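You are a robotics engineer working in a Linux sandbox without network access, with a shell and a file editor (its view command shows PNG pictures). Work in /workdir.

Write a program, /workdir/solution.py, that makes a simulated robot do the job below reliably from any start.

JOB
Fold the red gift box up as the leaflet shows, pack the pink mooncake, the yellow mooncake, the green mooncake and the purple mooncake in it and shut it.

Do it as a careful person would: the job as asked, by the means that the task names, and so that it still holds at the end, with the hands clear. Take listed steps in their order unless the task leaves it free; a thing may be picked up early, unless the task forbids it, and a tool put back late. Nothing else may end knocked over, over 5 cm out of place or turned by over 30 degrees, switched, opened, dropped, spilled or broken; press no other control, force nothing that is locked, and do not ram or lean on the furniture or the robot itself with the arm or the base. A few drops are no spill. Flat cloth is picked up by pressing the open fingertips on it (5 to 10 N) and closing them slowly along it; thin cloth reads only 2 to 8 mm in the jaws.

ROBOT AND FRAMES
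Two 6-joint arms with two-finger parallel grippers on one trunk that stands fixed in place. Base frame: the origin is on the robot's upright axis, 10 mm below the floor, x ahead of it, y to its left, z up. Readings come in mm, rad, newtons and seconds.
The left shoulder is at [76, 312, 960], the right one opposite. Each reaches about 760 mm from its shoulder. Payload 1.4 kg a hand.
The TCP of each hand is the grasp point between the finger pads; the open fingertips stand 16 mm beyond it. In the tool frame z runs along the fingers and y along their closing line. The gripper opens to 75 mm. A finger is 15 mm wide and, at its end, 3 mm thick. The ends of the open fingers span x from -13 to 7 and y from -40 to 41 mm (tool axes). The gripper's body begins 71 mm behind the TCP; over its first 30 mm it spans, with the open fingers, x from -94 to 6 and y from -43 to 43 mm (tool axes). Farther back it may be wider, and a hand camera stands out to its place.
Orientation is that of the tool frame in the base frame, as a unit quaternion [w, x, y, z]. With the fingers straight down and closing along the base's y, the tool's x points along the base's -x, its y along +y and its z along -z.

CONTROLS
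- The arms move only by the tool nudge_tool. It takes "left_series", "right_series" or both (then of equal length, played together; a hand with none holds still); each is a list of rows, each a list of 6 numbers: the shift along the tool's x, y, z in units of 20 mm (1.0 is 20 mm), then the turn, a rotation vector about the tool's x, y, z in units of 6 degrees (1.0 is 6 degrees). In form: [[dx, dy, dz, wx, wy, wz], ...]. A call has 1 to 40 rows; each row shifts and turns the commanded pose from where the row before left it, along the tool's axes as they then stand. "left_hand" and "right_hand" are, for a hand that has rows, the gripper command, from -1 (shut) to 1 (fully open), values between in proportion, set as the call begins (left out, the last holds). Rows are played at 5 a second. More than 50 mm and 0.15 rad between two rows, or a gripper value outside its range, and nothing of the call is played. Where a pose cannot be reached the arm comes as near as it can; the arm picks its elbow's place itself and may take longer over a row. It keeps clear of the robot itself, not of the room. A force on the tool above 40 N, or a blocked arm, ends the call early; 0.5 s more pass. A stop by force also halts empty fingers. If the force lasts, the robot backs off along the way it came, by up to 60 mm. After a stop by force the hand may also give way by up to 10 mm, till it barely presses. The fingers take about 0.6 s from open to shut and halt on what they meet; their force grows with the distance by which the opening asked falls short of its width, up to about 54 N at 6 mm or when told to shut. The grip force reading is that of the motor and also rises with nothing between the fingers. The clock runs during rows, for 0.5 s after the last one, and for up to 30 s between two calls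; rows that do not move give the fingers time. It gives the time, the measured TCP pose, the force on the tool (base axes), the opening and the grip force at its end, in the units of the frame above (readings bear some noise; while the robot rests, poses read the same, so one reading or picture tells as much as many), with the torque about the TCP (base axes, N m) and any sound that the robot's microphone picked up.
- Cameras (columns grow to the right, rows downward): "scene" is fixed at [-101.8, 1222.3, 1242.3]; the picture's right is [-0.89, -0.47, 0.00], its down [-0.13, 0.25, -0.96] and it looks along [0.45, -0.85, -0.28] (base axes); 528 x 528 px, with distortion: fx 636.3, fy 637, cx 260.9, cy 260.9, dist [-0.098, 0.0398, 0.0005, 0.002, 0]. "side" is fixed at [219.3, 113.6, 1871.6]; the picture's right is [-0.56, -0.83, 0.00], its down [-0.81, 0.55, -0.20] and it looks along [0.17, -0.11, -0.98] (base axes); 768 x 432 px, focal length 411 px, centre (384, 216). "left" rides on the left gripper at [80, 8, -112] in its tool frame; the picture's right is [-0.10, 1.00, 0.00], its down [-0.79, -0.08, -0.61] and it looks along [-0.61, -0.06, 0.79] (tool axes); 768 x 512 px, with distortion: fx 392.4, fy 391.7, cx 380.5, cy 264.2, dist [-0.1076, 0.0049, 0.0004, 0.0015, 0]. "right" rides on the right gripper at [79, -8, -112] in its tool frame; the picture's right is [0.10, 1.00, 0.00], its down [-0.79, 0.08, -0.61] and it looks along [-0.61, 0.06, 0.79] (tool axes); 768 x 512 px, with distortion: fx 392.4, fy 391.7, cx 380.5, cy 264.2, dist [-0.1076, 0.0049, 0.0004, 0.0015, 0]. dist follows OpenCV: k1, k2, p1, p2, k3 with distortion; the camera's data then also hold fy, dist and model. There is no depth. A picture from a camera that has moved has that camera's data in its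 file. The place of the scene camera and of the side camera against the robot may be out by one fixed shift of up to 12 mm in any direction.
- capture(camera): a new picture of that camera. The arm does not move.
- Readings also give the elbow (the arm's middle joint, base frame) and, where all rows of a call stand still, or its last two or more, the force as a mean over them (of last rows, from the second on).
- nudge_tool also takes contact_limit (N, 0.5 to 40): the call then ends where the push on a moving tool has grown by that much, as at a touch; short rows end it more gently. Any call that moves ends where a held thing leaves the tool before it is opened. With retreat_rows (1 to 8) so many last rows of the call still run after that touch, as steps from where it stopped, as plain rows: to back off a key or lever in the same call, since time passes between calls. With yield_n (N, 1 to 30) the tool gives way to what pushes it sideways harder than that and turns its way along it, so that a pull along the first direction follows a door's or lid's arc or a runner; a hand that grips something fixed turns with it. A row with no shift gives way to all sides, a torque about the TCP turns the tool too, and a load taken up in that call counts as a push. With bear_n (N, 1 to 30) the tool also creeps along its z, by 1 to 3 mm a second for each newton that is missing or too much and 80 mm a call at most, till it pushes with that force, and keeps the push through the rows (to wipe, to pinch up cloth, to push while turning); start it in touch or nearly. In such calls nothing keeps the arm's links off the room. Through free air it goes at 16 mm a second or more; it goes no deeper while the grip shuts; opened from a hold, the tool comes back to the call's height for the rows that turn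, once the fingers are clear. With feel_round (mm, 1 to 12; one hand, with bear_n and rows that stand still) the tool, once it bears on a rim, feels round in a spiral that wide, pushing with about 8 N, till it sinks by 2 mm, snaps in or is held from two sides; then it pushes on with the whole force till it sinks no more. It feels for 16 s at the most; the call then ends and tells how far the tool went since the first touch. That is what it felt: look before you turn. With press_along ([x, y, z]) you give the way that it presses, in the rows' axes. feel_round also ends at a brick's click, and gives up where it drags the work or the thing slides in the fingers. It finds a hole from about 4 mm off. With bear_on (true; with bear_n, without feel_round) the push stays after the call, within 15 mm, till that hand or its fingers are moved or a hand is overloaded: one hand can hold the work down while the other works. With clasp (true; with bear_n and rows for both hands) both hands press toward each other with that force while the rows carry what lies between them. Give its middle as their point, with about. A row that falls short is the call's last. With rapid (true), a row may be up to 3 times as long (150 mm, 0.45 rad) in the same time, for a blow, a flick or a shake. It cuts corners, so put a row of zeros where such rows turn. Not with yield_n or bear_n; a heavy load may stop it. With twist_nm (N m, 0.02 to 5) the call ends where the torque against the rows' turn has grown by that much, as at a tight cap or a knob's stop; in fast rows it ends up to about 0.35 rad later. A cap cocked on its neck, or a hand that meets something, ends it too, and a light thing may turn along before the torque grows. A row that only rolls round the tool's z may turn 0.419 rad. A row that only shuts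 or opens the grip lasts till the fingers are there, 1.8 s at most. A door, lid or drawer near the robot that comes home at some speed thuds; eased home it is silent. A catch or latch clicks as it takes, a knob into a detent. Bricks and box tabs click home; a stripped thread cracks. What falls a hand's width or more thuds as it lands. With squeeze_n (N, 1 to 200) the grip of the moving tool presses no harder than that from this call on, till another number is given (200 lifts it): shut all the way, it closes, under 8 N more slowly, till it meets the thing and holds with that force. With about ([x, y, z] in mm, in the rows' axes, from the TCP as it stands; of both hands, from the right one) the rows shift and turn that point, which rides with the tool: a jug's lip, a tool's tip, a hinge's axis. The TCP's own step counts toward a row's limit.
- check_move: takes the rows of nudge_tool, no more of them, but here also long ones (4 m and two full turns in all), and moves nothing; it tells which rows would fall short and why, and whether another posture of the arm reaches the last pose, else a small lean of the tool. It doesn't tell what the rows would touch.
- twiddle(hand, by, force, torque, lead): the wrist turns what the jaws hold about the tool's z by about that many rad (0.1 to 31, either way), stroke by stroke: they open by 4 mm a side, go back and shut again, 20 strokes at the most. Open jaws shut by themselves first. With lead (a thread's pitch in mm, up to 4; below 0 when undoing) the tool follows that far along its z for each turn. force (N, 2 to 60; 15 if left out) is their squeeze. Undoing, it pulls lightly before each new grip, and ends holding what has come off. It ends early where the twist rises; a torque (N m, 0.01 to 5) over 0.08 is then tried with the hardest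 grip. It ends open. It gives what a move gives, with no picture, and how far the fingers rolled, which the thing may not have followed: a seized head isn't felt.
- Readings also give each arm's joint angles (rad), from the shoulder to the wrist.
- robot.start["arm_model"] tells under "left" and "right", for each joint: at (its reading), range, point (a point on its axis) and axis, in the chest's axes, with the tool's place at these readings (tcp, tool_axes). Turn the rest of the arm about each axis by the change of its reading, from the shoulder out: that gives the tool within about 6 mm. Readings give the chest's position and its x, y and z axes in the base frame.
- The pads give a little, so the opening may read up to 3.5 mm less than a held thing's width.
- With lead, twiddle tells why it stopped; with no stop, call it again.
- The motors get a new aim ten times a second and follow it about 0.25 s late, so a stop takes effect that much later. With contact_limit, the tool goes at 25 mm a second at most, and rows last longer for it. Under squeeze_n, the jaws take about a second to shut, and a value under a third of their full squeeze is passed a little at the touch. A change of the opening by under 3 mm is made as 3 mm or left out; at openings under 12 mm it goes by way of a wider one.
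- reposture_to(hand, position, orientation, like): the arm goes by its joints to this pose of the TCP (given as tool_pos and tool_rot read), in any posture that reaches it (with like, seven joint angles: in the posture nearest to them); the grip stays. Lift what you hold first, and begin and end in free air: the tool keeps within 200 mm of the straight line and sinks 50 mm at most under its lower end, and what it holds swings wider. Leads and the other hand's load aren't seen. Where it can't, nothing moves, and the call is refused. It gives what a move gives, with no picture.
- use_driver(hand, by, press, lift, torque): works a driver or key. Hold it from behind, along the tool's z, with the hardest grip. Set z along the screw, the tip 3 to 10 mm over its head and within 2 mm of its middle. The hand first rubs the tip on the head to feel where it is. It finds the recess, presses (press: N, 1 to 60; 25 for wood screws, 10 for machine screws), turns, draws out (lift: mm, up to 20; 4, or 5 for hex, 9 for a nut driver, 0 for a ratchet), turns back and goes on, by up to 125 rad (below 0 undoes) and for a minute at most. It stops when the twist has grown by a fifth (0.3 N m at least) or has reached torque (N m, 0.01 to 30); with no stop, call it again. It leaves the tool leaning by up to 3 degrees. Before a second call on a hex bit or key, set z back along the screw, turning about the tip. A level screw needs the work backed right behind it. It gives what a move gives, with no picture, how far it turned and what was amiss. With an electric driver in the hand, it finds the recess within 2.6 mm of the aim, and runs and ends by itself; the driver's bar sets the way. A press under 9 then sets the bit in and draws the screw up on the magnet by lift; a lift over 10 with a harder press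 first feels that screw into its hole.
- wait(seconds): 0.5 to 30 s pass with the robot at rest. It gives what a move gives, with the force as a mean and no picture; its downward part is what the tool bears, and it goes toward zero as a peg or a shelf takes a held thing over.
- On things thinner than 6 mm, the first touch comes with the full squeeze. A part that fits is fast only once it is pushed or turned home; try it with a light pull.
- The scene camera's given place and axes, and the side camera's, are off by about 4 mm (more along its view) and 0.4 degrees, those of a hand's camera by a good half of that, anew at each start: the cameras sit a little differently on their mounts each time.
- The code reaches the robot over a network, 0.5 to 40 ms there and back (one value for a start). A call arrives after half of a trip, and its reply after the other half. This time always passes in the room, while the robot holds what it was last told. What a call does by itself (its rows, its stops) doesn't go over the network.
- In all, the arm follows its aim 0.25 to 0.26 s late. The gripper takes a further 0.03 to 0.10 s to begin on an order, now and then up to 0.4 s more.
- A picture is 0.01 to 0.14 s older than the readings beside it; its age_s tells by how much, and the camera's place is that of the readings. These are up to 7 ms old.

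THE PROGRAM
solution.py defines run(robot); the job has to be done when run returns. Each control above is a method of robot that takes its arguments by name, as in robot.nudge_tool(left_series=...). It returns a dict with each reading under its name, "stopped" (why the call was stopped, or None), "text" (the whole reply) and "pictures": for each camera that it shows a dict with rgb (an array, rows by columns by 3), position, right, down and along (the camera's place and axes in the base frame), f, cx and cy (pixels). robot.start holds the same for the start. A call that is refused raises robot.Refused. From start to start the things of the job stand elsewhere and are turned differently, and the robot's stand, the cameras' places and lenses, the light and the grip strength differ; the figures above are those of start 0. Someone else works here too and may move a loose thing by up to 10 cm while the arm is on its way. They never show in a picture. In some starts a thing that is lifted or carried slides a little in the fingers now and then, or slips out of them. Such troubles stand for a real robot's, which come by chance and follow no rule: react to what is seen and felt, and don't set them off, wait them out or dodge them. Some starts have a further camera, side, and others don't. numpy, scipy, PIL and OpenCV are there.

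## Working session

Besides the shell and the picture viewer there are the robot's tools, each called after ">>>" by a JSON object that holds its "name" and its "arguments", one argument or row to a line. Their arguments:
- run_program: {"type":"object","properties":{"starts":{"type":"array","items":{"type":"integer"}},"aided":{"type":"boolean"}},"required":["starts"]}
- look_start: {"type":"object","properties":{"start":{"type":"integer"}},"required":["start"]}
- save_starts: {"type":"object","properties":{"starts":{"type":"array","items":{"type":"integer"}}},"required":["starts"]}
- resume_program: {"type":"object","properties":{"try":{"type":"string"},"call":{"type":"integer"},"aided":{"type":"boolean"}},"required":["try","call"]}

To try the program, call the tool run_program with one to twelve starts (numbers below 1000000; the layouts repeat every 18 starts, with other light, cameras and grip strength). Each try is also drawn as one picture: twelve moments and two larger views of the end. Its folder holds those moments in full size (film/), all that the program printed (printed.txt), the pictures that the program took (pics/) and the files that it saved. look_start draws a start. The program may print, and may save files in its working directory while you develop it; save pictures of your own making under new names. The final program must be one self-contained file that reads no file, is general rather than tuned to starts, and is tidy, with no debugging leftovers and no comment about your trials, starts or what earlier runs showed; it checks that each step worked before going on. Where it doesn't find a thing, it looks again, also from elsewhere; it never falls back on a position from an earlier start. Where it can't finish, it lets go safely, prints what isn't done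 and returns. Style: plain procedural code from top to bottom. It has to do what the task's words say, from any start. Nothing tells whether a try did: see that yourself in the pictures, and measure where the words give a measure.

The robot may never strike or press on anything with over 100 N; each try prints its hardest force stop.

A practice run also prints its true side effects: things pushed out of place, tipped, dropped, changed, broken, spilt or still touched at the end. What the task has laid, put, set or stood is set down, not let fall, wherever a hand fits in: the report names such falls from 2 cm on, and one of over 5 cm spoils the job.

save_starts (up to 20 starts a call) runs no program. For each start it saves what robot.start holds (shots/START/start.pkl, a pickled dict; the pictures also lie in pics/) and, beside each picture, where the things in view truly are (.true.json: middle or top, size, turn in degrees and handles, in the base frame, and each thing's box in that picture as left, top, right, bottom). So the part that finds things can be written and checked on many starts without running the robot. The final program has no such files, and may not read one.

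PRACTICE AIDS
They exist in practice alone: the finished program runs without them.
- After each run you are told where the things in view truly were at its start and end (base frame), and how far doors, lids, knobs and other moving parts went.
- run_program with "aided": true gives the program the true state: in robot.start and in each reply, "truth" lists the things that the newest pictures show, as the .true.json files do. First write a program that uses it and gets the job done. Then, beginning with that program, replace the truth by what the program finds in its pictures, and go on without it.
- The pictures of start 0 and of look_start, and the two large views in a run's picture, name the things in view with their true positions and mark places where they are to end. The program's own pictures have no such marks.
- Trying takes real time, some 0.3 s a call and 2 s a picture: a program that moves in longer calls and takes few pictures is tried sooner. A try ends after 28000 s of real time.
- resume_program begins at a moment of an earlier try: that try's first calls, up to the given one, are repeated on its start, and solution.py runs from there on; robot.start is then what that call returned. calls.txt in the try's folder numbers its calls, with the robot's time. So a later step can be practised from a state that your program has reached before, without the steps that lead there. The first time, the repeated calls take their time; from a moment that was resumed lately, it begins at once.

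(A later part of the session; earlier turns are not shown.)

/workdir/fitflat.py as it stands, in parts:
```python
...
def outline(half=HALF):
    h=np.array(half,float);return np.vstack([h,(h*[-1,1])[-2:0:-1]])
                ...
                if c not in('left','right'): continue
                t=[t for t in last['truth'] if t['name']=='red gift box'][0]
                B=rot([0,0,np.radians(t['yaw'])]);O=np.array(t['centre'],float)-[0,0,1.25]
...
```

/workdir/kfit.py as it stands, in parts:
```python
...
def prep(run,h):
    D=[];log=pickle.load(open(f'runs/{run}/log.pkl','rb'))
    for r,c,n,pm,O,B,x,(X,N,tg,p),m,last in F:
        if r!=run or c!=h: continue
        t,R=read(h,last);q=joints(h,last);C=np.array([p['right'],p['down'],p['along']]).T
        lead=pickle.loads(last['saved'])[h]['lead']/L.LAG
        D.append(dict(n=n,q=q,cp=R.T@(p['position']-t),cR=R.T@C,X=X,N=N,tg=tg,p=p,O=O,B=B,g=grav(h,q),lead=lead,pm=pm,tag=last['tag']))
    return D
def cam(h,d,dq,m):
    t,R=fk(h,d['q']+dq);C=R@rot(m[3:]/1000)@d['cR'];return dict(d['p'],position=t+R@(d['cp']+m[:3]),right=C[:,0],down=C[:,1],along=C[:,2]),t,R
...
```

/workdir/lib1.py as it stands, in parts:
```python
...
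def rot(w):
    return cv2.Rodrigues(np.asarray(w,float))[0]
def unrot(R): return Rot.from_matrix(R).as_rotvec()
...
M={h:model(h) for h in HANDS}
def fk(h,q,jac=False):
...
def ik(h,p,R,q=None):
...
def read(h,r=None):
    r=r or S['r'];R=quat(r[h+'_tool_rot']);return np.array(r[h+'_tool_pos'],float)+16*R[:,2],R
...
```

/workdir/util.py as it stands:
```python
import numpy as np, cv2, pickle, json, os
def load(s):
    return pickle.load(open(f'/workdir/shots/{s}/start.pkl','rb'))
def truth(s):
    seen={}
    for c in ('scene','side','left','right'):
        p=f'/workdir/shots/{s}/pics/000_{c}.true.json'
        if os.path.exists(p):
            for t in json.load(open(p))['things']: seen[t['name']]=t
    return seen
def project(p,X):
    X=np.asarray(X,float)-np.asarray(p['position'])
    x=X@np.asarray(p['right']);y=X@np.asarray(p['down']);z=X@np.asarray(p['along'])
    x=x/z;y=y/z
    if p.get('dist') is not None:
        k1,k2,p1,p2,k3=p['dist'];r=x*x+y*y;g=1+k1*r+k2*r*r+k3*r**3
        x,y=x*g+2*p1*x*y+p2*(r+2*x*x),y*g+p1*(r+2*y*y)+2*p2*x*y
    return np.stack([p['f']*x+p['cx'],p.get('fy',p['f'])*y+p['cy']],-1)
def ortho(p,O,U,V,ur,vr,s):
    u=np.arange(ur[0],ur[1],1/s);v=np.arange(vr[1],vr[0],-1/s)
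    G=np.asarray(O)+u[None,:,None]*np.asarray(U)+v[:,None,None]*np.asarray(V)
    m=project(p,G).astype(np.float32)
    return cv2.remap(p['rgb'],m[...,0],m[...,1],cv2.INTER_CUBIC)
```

```bash
cd /workdir && cp /tmp/fits1.2.pkl /tmp/fits.pkl && cp /tmp/fits1.2.pkl fits013.pkl && cat > t.py <<'E'
from kfit import *
sets=[(r,h,prep(r,h)) for r in('013_start12','013_start2') for h in('right','left')]
for r,h,D in sets:
    print(r,h)
    for d in D:
        pm=d['pm'];C=np.array([pm['right'],pm['down'],pm['along']]).T;R=C@d['cR'].T;t=pm['position']-R@d['cp'];d['t']=t;d['R']=R
        d['dq']=(ik(h,t,R)[0]-d['q'])*1000
        if r=='013_start2': print('  ',d['dq'],'g',d['g'].round(2)*[1,1,1,10,10,10],'lead',d['lead'],d['tag'])
def res(x,k,d,h):
    y=x[12+16*k:][:16];c,t,R=cam(h,d,(y[:6]+x[:6]*d['g']+x[6:12]*d['lead'])/1000,y[6:12]);pm=d['pm']
    C=np.array([pm['right'],pm['down'],pm['along']]).T;Z=rot([0,0,y[15]/1000]);C=Z@C;pos=d['O']+y[12:15]+Z@(pm['position']-d['O'])
    Rm=C@(rot(y[9:12]/1000)@d['cR']).T;tm=pos-Rm@(d['cp']+y[6:9])
    return np.r_[tm-t,unrot(Rm@R.T)*1000]
for sg,sb in((1e-3,1e-3),(20,1e-3),(20,10)):
    sig=np.r_[[sg]*6,[sb]*6,np.tile(np.r_[[60]*6,[1.5]*3,[3]*3,[.4]*3,5],4)]
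    f=lambda y:np.concatenate([res(y*sig,k,d,h)/[1,1,1,6,6,6] for k,(r,h,D) in enumerate(sets) for d in D if not d['tag']]+[y])
    x=least_squares(f,np.zeros(len(sig))).x*sig
    E=np.array([res(x,k,d,h) for k,(r,h,D) in enumerate(sets) for d in D if not d['tag']])
    print('flex',x[:6],'bl',x[6:12],'rms',np.sqrt((E**2).mean(0)),'max',abs(E).max(0));print(x[12:].reshape(4,16))
for k,(r,h,D) in enumerate(sets): print([res(x,k,d,h)[:3] for d in D if d['tag']],[(d['t']-d['O'])[2].round(1) for d in D if d['tag']])
E
python3 t.py
```

```text
013_start12 right
013_start12 left
013_start2 right
   [-32.4  21.3  -9.2  18.8 -34.6 -58.7] g [0.  7.  5.3 0.5 0.3 0. ] lead [ 1.  1. -1. -1.  1.  1.] 
   [-28.   21.4  -1.4  11.2 -25.  -40.4] g [ 0.   9.7  5.4  0.5 -0.   0. ] lead [ 1.  1. -1.  1.  1. -1.] 
   [-24.9  28.8 -22.5  44.1 -38.3 -65.1] g [ 0.   9.8  5.8  6.9  0.3 -0.2] lead [-1.  1.  1. -1.  1.  1.] 
   [-20.4  30.9 -40.   50.8 -25.1 -54.6] g [ 0.   9.6  4.4  2.9  3.4 -0.7] lead [-1.  1.  1.  1. -1.  1.] 
   [-17.9  27.  -33.7  44.4 -33.2 -60.5] g [ 0.   9.2  3.8  1.   4.1 -0.4] lead [-1.  1.  1.  1. -1.  1.] 
   [-35.1  30.6 -20.   28.4 -38.9 -49.3] g [ 0.   8.   4.4  0.8  0.7 -0.1] lead [ 1. -1.  1. -1.  1. -1.] 
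   [-40.4  34.4  -8.7  35.5 -26.6 -64.5] g [ 0.   6.   4.5  5.1  0.7 -0. ] lead [ 1. -1.  1. -1. -1. -1.] 
   [-41.4  28.5   6.9  -3.5 -39.6 -71.7] g [ 0.   8.2  4.4  3.7 -2.2  0.5] lead [ 1.  1. -1.  1.  1.  1.] 
   [-31.5  22.1  -5.6  14.  -18.2 -61.1] g [ 0.  10.3  4.8 -0.7  0.   0.2] lead [-1.  1. -1.  1. -1.  1.] 
   [-33.   36.  -17.7  45.2 -28.4 -63.1] g [ 0.   8.1  4.2  4.8  1.5 -0.4] lead [-1. -1.  1. -1. -1. -1.] 
   [-40.8  28.8 -20.2  37.  -36.7 -66.6] g [ 0.   8.2  3.9  4.9  1.7 -0.4] lead [-1.  1.  1. -1. -1. -1.] touch
   [-38.3  29.5 -22.1  33.9 -37.4 -65. ] g [ 0.   8.1  3.9  4.9  1.7 -0.4] lead [-1. -1.  1.  1. -1. -1.] press
   [-27.8  24.  -23.5  30.2 -35.4 -48. ] g [ 0.   8.1  3.7  0.6  0.5 -0.1] lead [-1.  1.  1. -1.  1. -1.] touch
013_start2 left
   [-13.3  18.1 -28.5  38.   14.2 -77.5] g [ 0.   5.   5.2  0.5  0.6 -0. ] lead [ 1.  1. -1. -1. -1.  1.] 
   [-16.7  24.8 -41.5  44.1  20.9 -62.6] g [ 0.   8.5  5.3  0.5  0.3 -0. ] lead [ 1.  1. -1.  1. -1. -1.] 
   [ -6.2  14.1 -28.5  58.9   9.4 -76.5] g [ 0.   8.3  5.6  6.9  0.2 -0.2] lead [-1.  1.  1. -1.  1.  1.] 
   [ -4.1  14.6 -37.9  62.1  14.5 -63.5] g [ 0.   7.5  3.9  3.6  3.4 -0.7] lead [-1.  1.  1. -1. -1.  1.] 
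   [ -1.1  13.2 -35.5  59.8  11.1 -66.4] g [ 0.   7.2  3.1  1.9  4.1 -0.4] lead [-1.   1.   1.  -0.1 -1.   1. ] 
   [-16.4  18.1 -35.3  53.    8.1 -63.6] g [ 0.   6.2  4.2  1.1  0.8 -0.1] lead [ 1. -1.  1. -1.  1. -1.] 
   [-40.7  18.5 -26.3  64.3  13.8 -90.2] g [ 0.   5.2  4.4  5.7  0.4 -0. ] lead [ 1.   1.   0.8 -1.  -1.  -1. ] 
   [-26.3  13.5 -17.6  31.1  13.  -85.5] g [ 0.   8.   4.3  2.4 -2.2  0.5] lead [ 1.  1. -1.  1.  1.  1.] 
   [-11.4  17.3 -38.7  49.4  31.4 -73.8] g [ 0.   9.3  4.5 -0.9  0.3  0.2] lead [-1.   0.3  1.   1.  -1.   1. ] 
   [-18.6  16.9 -26.5  65.6  16.8 -78.8] g [ 0.   6.8  4.   5.4  1.4 -0.4] lead [-1. -1.  1. -1. -1. -1.] 
   [-28.2   4.1 -26.4  63.8   8.8 -81.7] g [ 0.   6.9  3.6  5.3  1.5 -0.4] lead [-1.  1.  1. -1. -1. -1.] touch
   [-22.1   9.1 -27.6  58.6   8.8 -77.6] g [ 0.   6.9  3.6  5.2  1.6 -0.4] lead [-1. -1. -1.  1. -1. -1.] press
   [ -4.4   6.7 -37.6  59.8   9.3 -56.8] g [ 0.   6.2  3.2  0.7  0.7 -0.1] lead [-1.  1.  1. -1.  1. -1.] touch
flex [ 0. -0. -0.  0. -0. -0.] bl [-0. -0.  0. -0. -0. -0.] rms [2.1 2.1 1.6 8.6 7.9 7.9] max [ 5.7  4.1  3.5 18.5 16.  14.9]
[[-33.2  42.6 -50.1  85.5 -18.7 -62.9   2.4   2.8   1.5   0.6   1.5  -1.7  -1.7  -0.7  -0.2 -38.6]
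 [ -9.5   8.5  -0.2   4.9   6.7   2.8   0.3   0.3  -1.8  -1.4   0.6  -0.1  -0.3   0.3  -0.1   3.3]
 [-33.7  18.5  -2.7  22.4 -31.2 -42.7   1.3   1.    1.2   0.9   1.5  -0.6  -0.5  -0.2   0.  -17.8]
 [-14.3  16.5 -18.4  34.4  17.4 -54.8   2.4   0.9  -2.3  -0.9   3.3  -0.3  -1.1   0.8  -0.3  17.7]]
flex [ 0.  -1.6 -3.4 37.5 -4.4  8.4] bl [-0. -0. -0. -0. -0. -0.] rms [1.3 1.9 1.3 6.7 4.  8. ] max [ 3.5  3.5  3.2 16.6  9.8 15. ]
[[-33.7  55.6 -46.2  88.4 -21.2 -68.6   2.8   2.6   3.5   3.4   0.7  -1.5  -1.4  -0.5  -0.1 -33.4]
 [-11.   27.4   1.6   8.2   3.6  -5.    0.9   0.2   0.   -3.7  -0.8  -0.1   0.    0.   -0.1  -2.5]
 [-34.1  35.    0.6  25.1 -33.9 -48.8   1.8   0.6   2.9   3.8   0.6  -0.5  -0.2   0.    0.  -12.3]
 [-16.8  27.8 -14.3  37.6  14.7 -62.6   2.9   0.6   0.   -2.8   2.2  -0.   -0.7   0.5  -0.3  12.6]]
flex [  0.   -0.9  -3.7  36.5 -31.1   2.3] bl [-2.4 -1.9 -1.8 -2.2 -8.7 -4.5] rms [0.9 1.7 1.2 5.6 3.6 3.4] max [ 2.8  4.1  3.3 12.6  6.8  6.8]
[[-34.   52.3 -43.7  87.5 -23.  -71.8   2.1   2.8   3.    3.8  -0.6  -1.6  -1.4  -0.6  -0.2 -30.1]
 [-11.4  19.2   4.9   9.5   5.2  -6.5  -0.1  -0.    0.4  -4.   -2.    0.    0.2  -0.1  -0.   -4.5]
 [-34.1  29.5   3.6  24.9 -33.2 -49.1   1.    0.6   2.7   5.   -0.6  -0.4  -0.2   0.1   0.  -11. ]
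 [-17.4  23.8 -12.4  39.3  13.2 -64.7   2.1   0.2   0.1  -2.4   0.3   0.1  -0.6   0.5  -0.2  10.1]]
[array([ 4.8, -2.7,  4.3]), array([ 5.8, -0.4,  5.1]), array([2.8, 3.2, 4.5])] [np.float64(4.0), np.float64(4.4), np.float64(1.3)]
[array([ 3.3, -0.2,  1.9]), array([ 3.4, -3. ,  4.3]), array([ 4.1, -0.6,  2.3])] [np.float64(3.6), np.float64(3.7), np.float64(-0.0)]
[array([ 4.5, -1.2,  1.6]), array([4.8, 0.2, 3.1]), array([2.5, 0. , 3. ])] [np.float64(0.0), np.float64(0.3), np.float64(-3.2)]
[array([3.7, 2.5, 3.7]), array([ 4.1, -0.2,  4.3]), array([ 2.3, -1.7,  3.7])] [np.float64(7.1), np.float64(7.0), np.float64(4.0)]
```

```bash
cd /workdir && cat > t2.py <<'E'
from util import *
import lib1 as L
rows=[]
for s in range(18):
    d=load(s);r=[]
    for h in('left','right'):
        p=d['pictures'][h];t,R=L.read(h,d)
        for sg in(-1,1):
            a=project(p,t+R@[0,37.5*sg,0]);M=np.array([[4,0,70-4*a[0]],[0,4,50-4*a[1]]])
            im=cv2.warpAffine(p['rgb'],M,(140,140),flags=cv2.INTER_CUBIC)
            for x in(-5,0,6):
                b=project(p,t+R@[x,37.5*sg,0]);cv2.circle(im,tuple(np.int32(np.round(M@np.r_[b,1]))),1,(0,255,0),-1)
            r.append(im)
    rows.append(np.hstack(r))
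cv2.imwrite('v/a.png',np.hstack([np.vstack(rows[i:i+6]) for i in(0,6,12)])[...,::-1])
E
python3 t2.py
```

```text
(no output)
```

View /workdir/v/a.png

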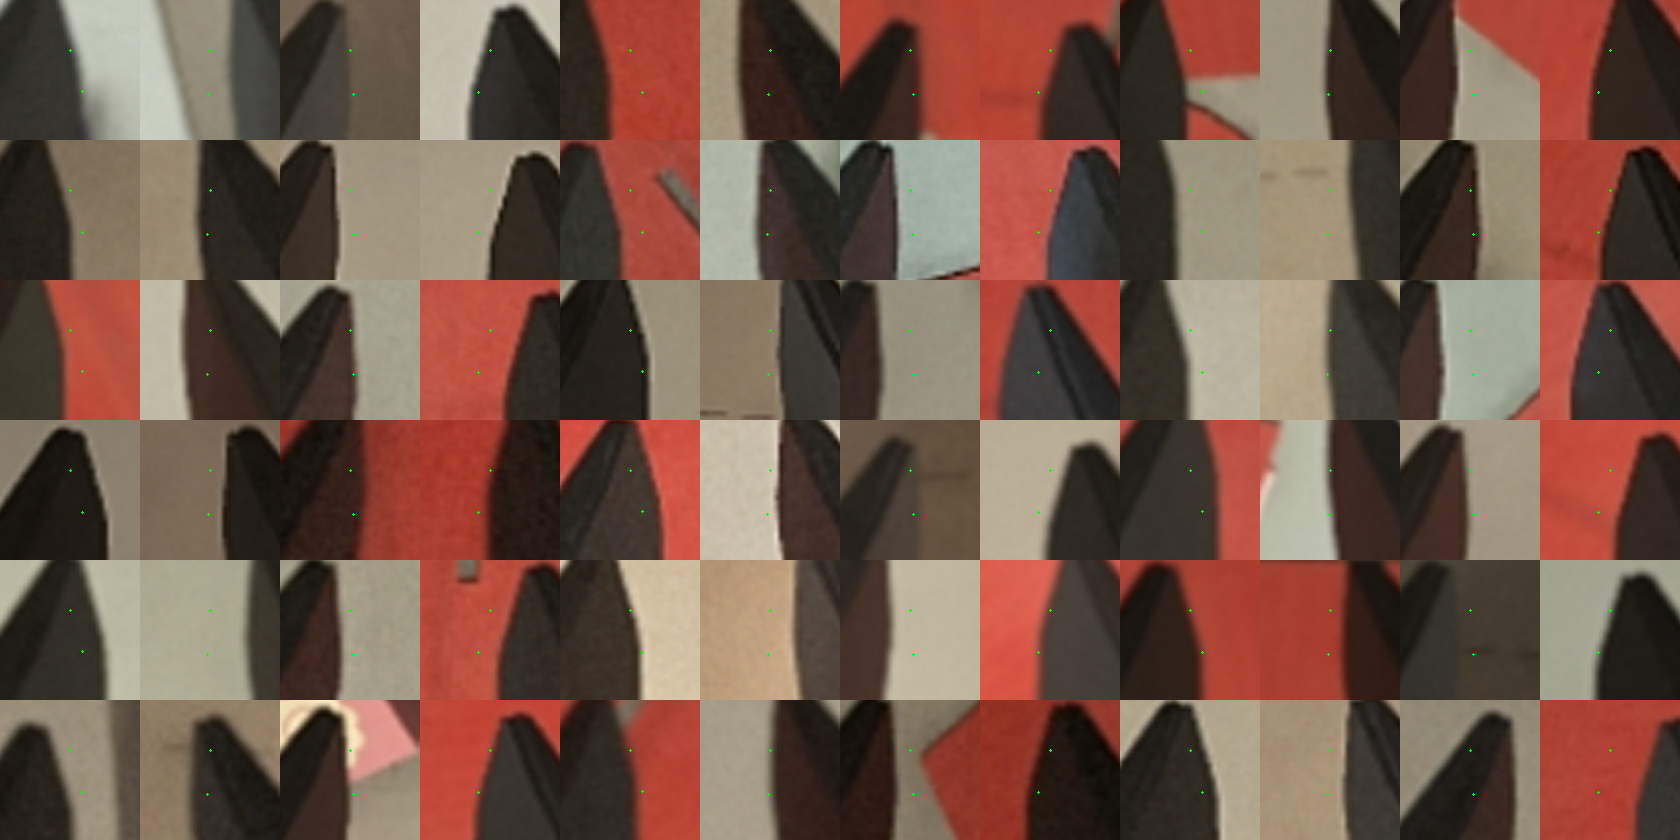

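```bash
cd /workdir && cat > tips.py <<'E'
from util import *
import lib1 as L
from scipy.optimize import least_squares
np.set_printoptions(precision=1,suppress=True,linewidth=200)
def tip(p,a,sg):
    k=3;M=np.array([[k,0,k*(40-a[0])],[0,k,k*(30-a[1])]]);im=np.log(cv2.warpAffine(p['rgb'].max(-1).astype(np.float32),M,(80*k,90*k))+25)
    T=np.zeros((30*k,40*k),np.float32)
    poly=np.array([(-1.5,0),(2,0),(16,22),(22,40),(-5,40),(-6,22),(-5,9)])*[sg,1]+[20,6]
    cv2.fillPoly(T,[np.int32(poly*k)],1);T=cv2.GaussianBlur(T,(0,0),2.5*k)-cv2.GaussianBlur(T,(0,0),.7*k)
    c=cv2.matchTemplate(im,T-T.mean(),cv2.TM_CCORR);y,x=np.unravel_index(c.argmax(),c.shape)
    return a+[x/k+20-40,y/k+6-30]
def mount(d,h):
    p=d['pictures'][h];t,R=L.read(h,d);X=np.array([t+R@[5.5,38.5*sg,0] for sg in(-1,1)])
    tg=np.array([tip(p,a,sg) for a,sg in zip(project(p,X),(-1,1))])
    o=least_squares(lambda m:(project(p,X-R@m)-tg).ravel(),np.zeros(3));return o.x,abs(o.fun).max()
if __name__=='__main__':
    A=np.array([[np.r_[mount(load(s),h)] for h in L.HANDS] for s in range(18)]);print(A.reshape(18,8),A.mean(0),A.std(0))
E
python3 tips.py; cat > t.py <<'E'
from kfit import *
from tips import mount,load
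sets=[(r,h,prep(r,h),mount(load(int(r[9:])),h)[0]) for r in('013_start12','013_start2') for h in('right','left')]
def res(x,k,d,h,m0):
    y=x[18+25*k:][:25];pm=d['pm']
    t,R=fk(h,d['q']+(y[:6]+x[:6]*d['g']+x[6:12]*d['lead']+x[12:18]*np.tanh(d['g']*20))/1000)
    t=t+R@y[22:25];R=R@rot(y[19:22]/1000)
    C=np.array([pm['right'],pm['down'],pm['along']]).T;Z=rot(y[15:18]/1000);C=Z@C;pos=d['O']+y[12:15]+Z@(pm['position']-d['O'])
    Rm=C@(rot(y[9:12]/1000)@d['cR']).T;tm=pos-Rm@(d['cp']+y[6:9]+m0)
    return np.r_[tm-t,unrot(Rm@R.T)*1000,(tm-d['O'])[2]]
z=1e-3
for name,sg,sb,st,base,brot,trot,ttr in(('off',z,z,z,.4,z,z,z),('flex',20,z,z,.4,z,z,z),('bl',20,10,10,.4,z,z,z),('base',20,10,10,10,30,z,z),('toolrot',20,10,10,.4,z,30,z),('tool',20,10,10,.4,z,30,5)):
    sig=np.r_[[sg]*6,[sb]*6,z,z,z,st,st,st,np.tile(np.r_[[60]*6,[.4]*3,[3]*3,[base]*3,brot,brot,max(3,brot),z,trot,trot,z,[ttr]*3],4)]
    f=lambda y:np.concatenate([res(y*sig,k,d,h,m)[:6]/[1,1,1,5,5,5] for k,(r,h,D,m) in enumerate(sets) for d in D if not d['tag']]+[y])
    x=least_squares(f,np.zeros(len(sig)),max_nfev=6).x*sig
    E=np.array([res(x,k,d,h,m)[:6] for k,(r,h,D,m) in enumerate(sets) for d in D if not d['tag']])
    print(name,'flex',x[:6],'bl',x[6:12],x[15:18],'rms',np.sqrt((E**2).mean(0)),'max',abs(E).max(0))
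    if name in('base','tool'): print(x[18:].reshape(4,25))
for k,(r,h,D,m) in enumerate(sets): print([res(x,k,d,h,m)[[0,1,2,6]] for d in D if d['tag']])
E
python3 t.py
```

```text
[[ -6.1  -1.8   3.8   0.   -1.1   1.    1.1   0.3]
 [ -2.9   0.5   1.    0.1  -4.    0.7   5.8   0.7]
 [ -3.5   1.5  -0.8   0.6  -3.6  -0.8   5.9   0.6]
 [ -0.   -2.3   0.1   0.7  -3.6  -0.4  -0.2   0.8]
 [ -3.9  -3.6   3.3   0.7  -4.8   0.3   6.8   0.5]
 [  0.6   1.    1.5   0.2  -1.1   0.6   2.7   0.1]
 [ -4.4   2.4   1.1   0.2   0.8  -0.3   1.7   0.5]
 [ -3.    1.    3.    0.5  -3.8   0.9   5.3   0.1]
 [ -4.2  -1.5   0.8   0.6  -0.6   3.7   0.4   0.5]
 [ -1.5  -1.8  -0.6   0.8  -0.2  -0.4   2.9   0.3]
 [ -6.6  -2.    4.8   0.1  -5.9   1.7   4.1   0.7]
 [ -3.7  -0.5   2.3   0.2  -2.2   1.8   2.4   0.1]
 [ -4.4   0.2   3.2   0.9  -4.    1.7   2.3   0.7]
 [-10.6  -1.    6.1   0.1  -1.5  -0.1   1.4   0.4]
 [ -4.6   0.    2.9   0.1  -2.1   3.1   2.    0.4]
 [ -3.5  -1.4  -3.4   0.3  -3.2  -0.    5.5   0. ]
 [ -3.1  -1.2   4.3   0.3  -2.6   1.3   4.6   0.7]
 [ -2.1  -2.    1.5   0.   -0.5  -3.7   1.9   0.5]] [[-3.7 -0.7  1.9  0.4]
 [-2.4  0.6  3.1  0.4]] [[2.4 1.5 2.2 0.3]
 [1.8 1.6 2.  0.2]]
off flex [ 0. -0.  0.  0. -0.  0.] bl [-0. -0.  0. -0. -0. -0.] [ 0. -0.  0.] rms [2.6 2.5 1.9 8.4 8.  8.1] max [ 4.5  6.8  3.4 18.4 14.9 14.4]
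flex flex [ 0.  -1.1 -1.4 38.1 -9.6  5.3] bl [-0. -0. -0. -0. -0. -0.] [-0.  0.  0.] rms [2.  2.3 1.7 7.2 4.5 8.1] max [ 5.7  5.8  3.7 16.4 11.2 14.6]
bl flex [  0.   -0.2  -1.4  39.6 -38.7  -5.6] bl [-5.2 -3.4 -1.8 -1.7 -9.1 -3.2] [-2.   2.  -2.4] rms [1.4 2.  1.5 5.9 4.1 3.7] max [ 3.7  5.   3.6 13.4  9.4  8.4]
base flex [ 0.   1.8 -0.  22.  15.9 -2.7] bl [-4.3 -3.5 -0.  -3.5 -4.5 -4.2] [ 0.6  1.  -0.9] rms [0.9 0.7 0.6 3.3 2.6 2.8] max [2.2 1.7 1.  6.3 6.4 8.8]
[[-22.7 -19.    6.3  82.6 -36.3 -66.5   0.4   0.   -0.2   4.4  -2.4  -0.4 -15.7  -1.8   3.3   8.2   8.  -25.4   0.    0.   -0.   -0.    0.    0.   -0. ]
 [-14.6 -12.9   8.6  10.3  -7.1  -1.2   0.4   0.   -0.2  -2.8   0.5   0.   -2.8   1.4  -4.3  -0.7  19.1   1.9  -0.   -0.   -0.   -0.    0.    0.   -0. ]
 [-29.7  -0.9  11.3  25.1 -53.3 -38.1   0.3  -0.1  -0.2   4.    0.1   0.7  -7.2   1.4  -3.6   7.2  26.1 -16.3   0.    0.   -0.    0.    0.   -0.   -0. ]
 [-13.8 -10.9  13.7  38.5  -0.3 -54.3   0.4   0.1  -0.2  -0.8  -1.7  -0.3 -11.3   4.6  -2.7  -1.5  26.2  15.4  -0.   -0.   -0.   -0.    0.    0.   -0. ]]
toolrot flex [  0.   -1.   -2.3  40.7 -45.2  -3.8] bl [-5.4 -2.6 -1.4 -1.2 -9.9 -3.1] [-0.8  0.8  1. ] rms [1.3 2.  1.2 5.5 3.8 3.5] max [ 3.7  5.3  2.5 13.3  8.4  8.5]
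tool flex [  0.   -1.3  -4.7  43.5 -35.4  -4.9] bl [-3.1 -1.4 -1.1 -1.4 -9.1 -4.2] [-2.3  1.6  1.9] rms [1.  1.7 1.2 5.1 3.8 3.4] max [ 3.4  4.2  3.  13.6  9.   7.7]
[[-36.7  59.8 -49.4  98.7 -29.9 -85.8   0.    0.   -0.    0.    0.2  -0.3  -1.7  -0.2  -0.3   0.   -0.  -20.3  -0.   10.8  -6.4  -0.    5.8   1.4   2. ]
 [-13.8  22.3   8.4  12.5  -0.3  -8.7   0.    0.   -0.   -0.1   0.1   0.    0.3  -0.1  -0.   -0.    0.   -4.4   0.   -9.3  -5.1   0.    3.7   0.2  -2.3]
 [-36.6  32.5   4.1  31.2 -39.  -55.7   0.    0.   -0.    0.    0.1  -0.2  -0.2   0.2  -0.    0.    0.   -7.   -0.   11.3  -3.3  -0.    4.2   1.   -1.8]
 [-19.4  28.8 -13.2  43.6   9.8 -70.4   0.   -0.    0.    0.    0.3   0.3  -0.7   0.4  -0.2  -0.    0.    5.9   0.   -5.   -2.    0.    5.8  -1.3   1.3]]
[array([ 5. , -3.1,  5.2,  5. ]), array([ 5.6, -1. ,  5.4,  5.4]), array([4.2, 2.4, 5.2, 3.4])]
[array([ 3.7, -0.5,  2.4,  5.9]), array([ 3.5, -3. ,  4.2,  6. ]), array([ 4.2, -0.3,  2.8,  3.2])]
[array([ 4.7, -1.4,  2.2,  5.3]), array([5.1, 0.1, 3.4, 5.5]), array([ 3.1, -0.2,  3.6,  2.8])]
[array([4.2, 2.5, 4.3, 6.2]), array([4.3, 0.1, 4.3, 6.1]), array([ 3.1, -1.4,  4.2,  3.2])]
```

```bash
cd /workdir
cat > t2.py <<'E'
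from util import *
from fitflat import outline
ims=[];s=.42
for k in range(18):
    d=load(k);T=truth(k);b=T['red gift box']
    im=ortho(d['pictures']['side'],[0,0,b['centre'][2]],[0,-1,0],[1,0,0],(-600,520),(60,900),s).copy()
    px=lambda x,y:(int((600-y)*s),int((900-x)*s))
    a=np.radians(b['yaw']);B=np.array([[np.cos(a),np.sin(a)],[-np.sin(a),np.cos(a)]])
    cv2.polylines(im,[np.array([px(*q) for q in outline()@B+b['centre'][:2]])],1,(255,255,0))
    cv2.polylines(im,[np.array([px(350+v,-u) for u,v in outline()])],1,(0,255,255))
    for n,t in T.items():
        if 'mooncake' in n: cv2.circle(im,px(*t['centre'][:2]),15,(0,0,255),1)
    cv2.putText(im,str(k),(5,25),0,.9,(255,255,255),2);ims.append(im)
for j in(0,1): cv2.imwrite(f'v/a{j}.png',np.vstack([np.hstack(ims[i:i+3]) for i in range(9*j,9*j+9,3)])[...,::-1])
E
python3 t2.py
```

```text
(no output)
```

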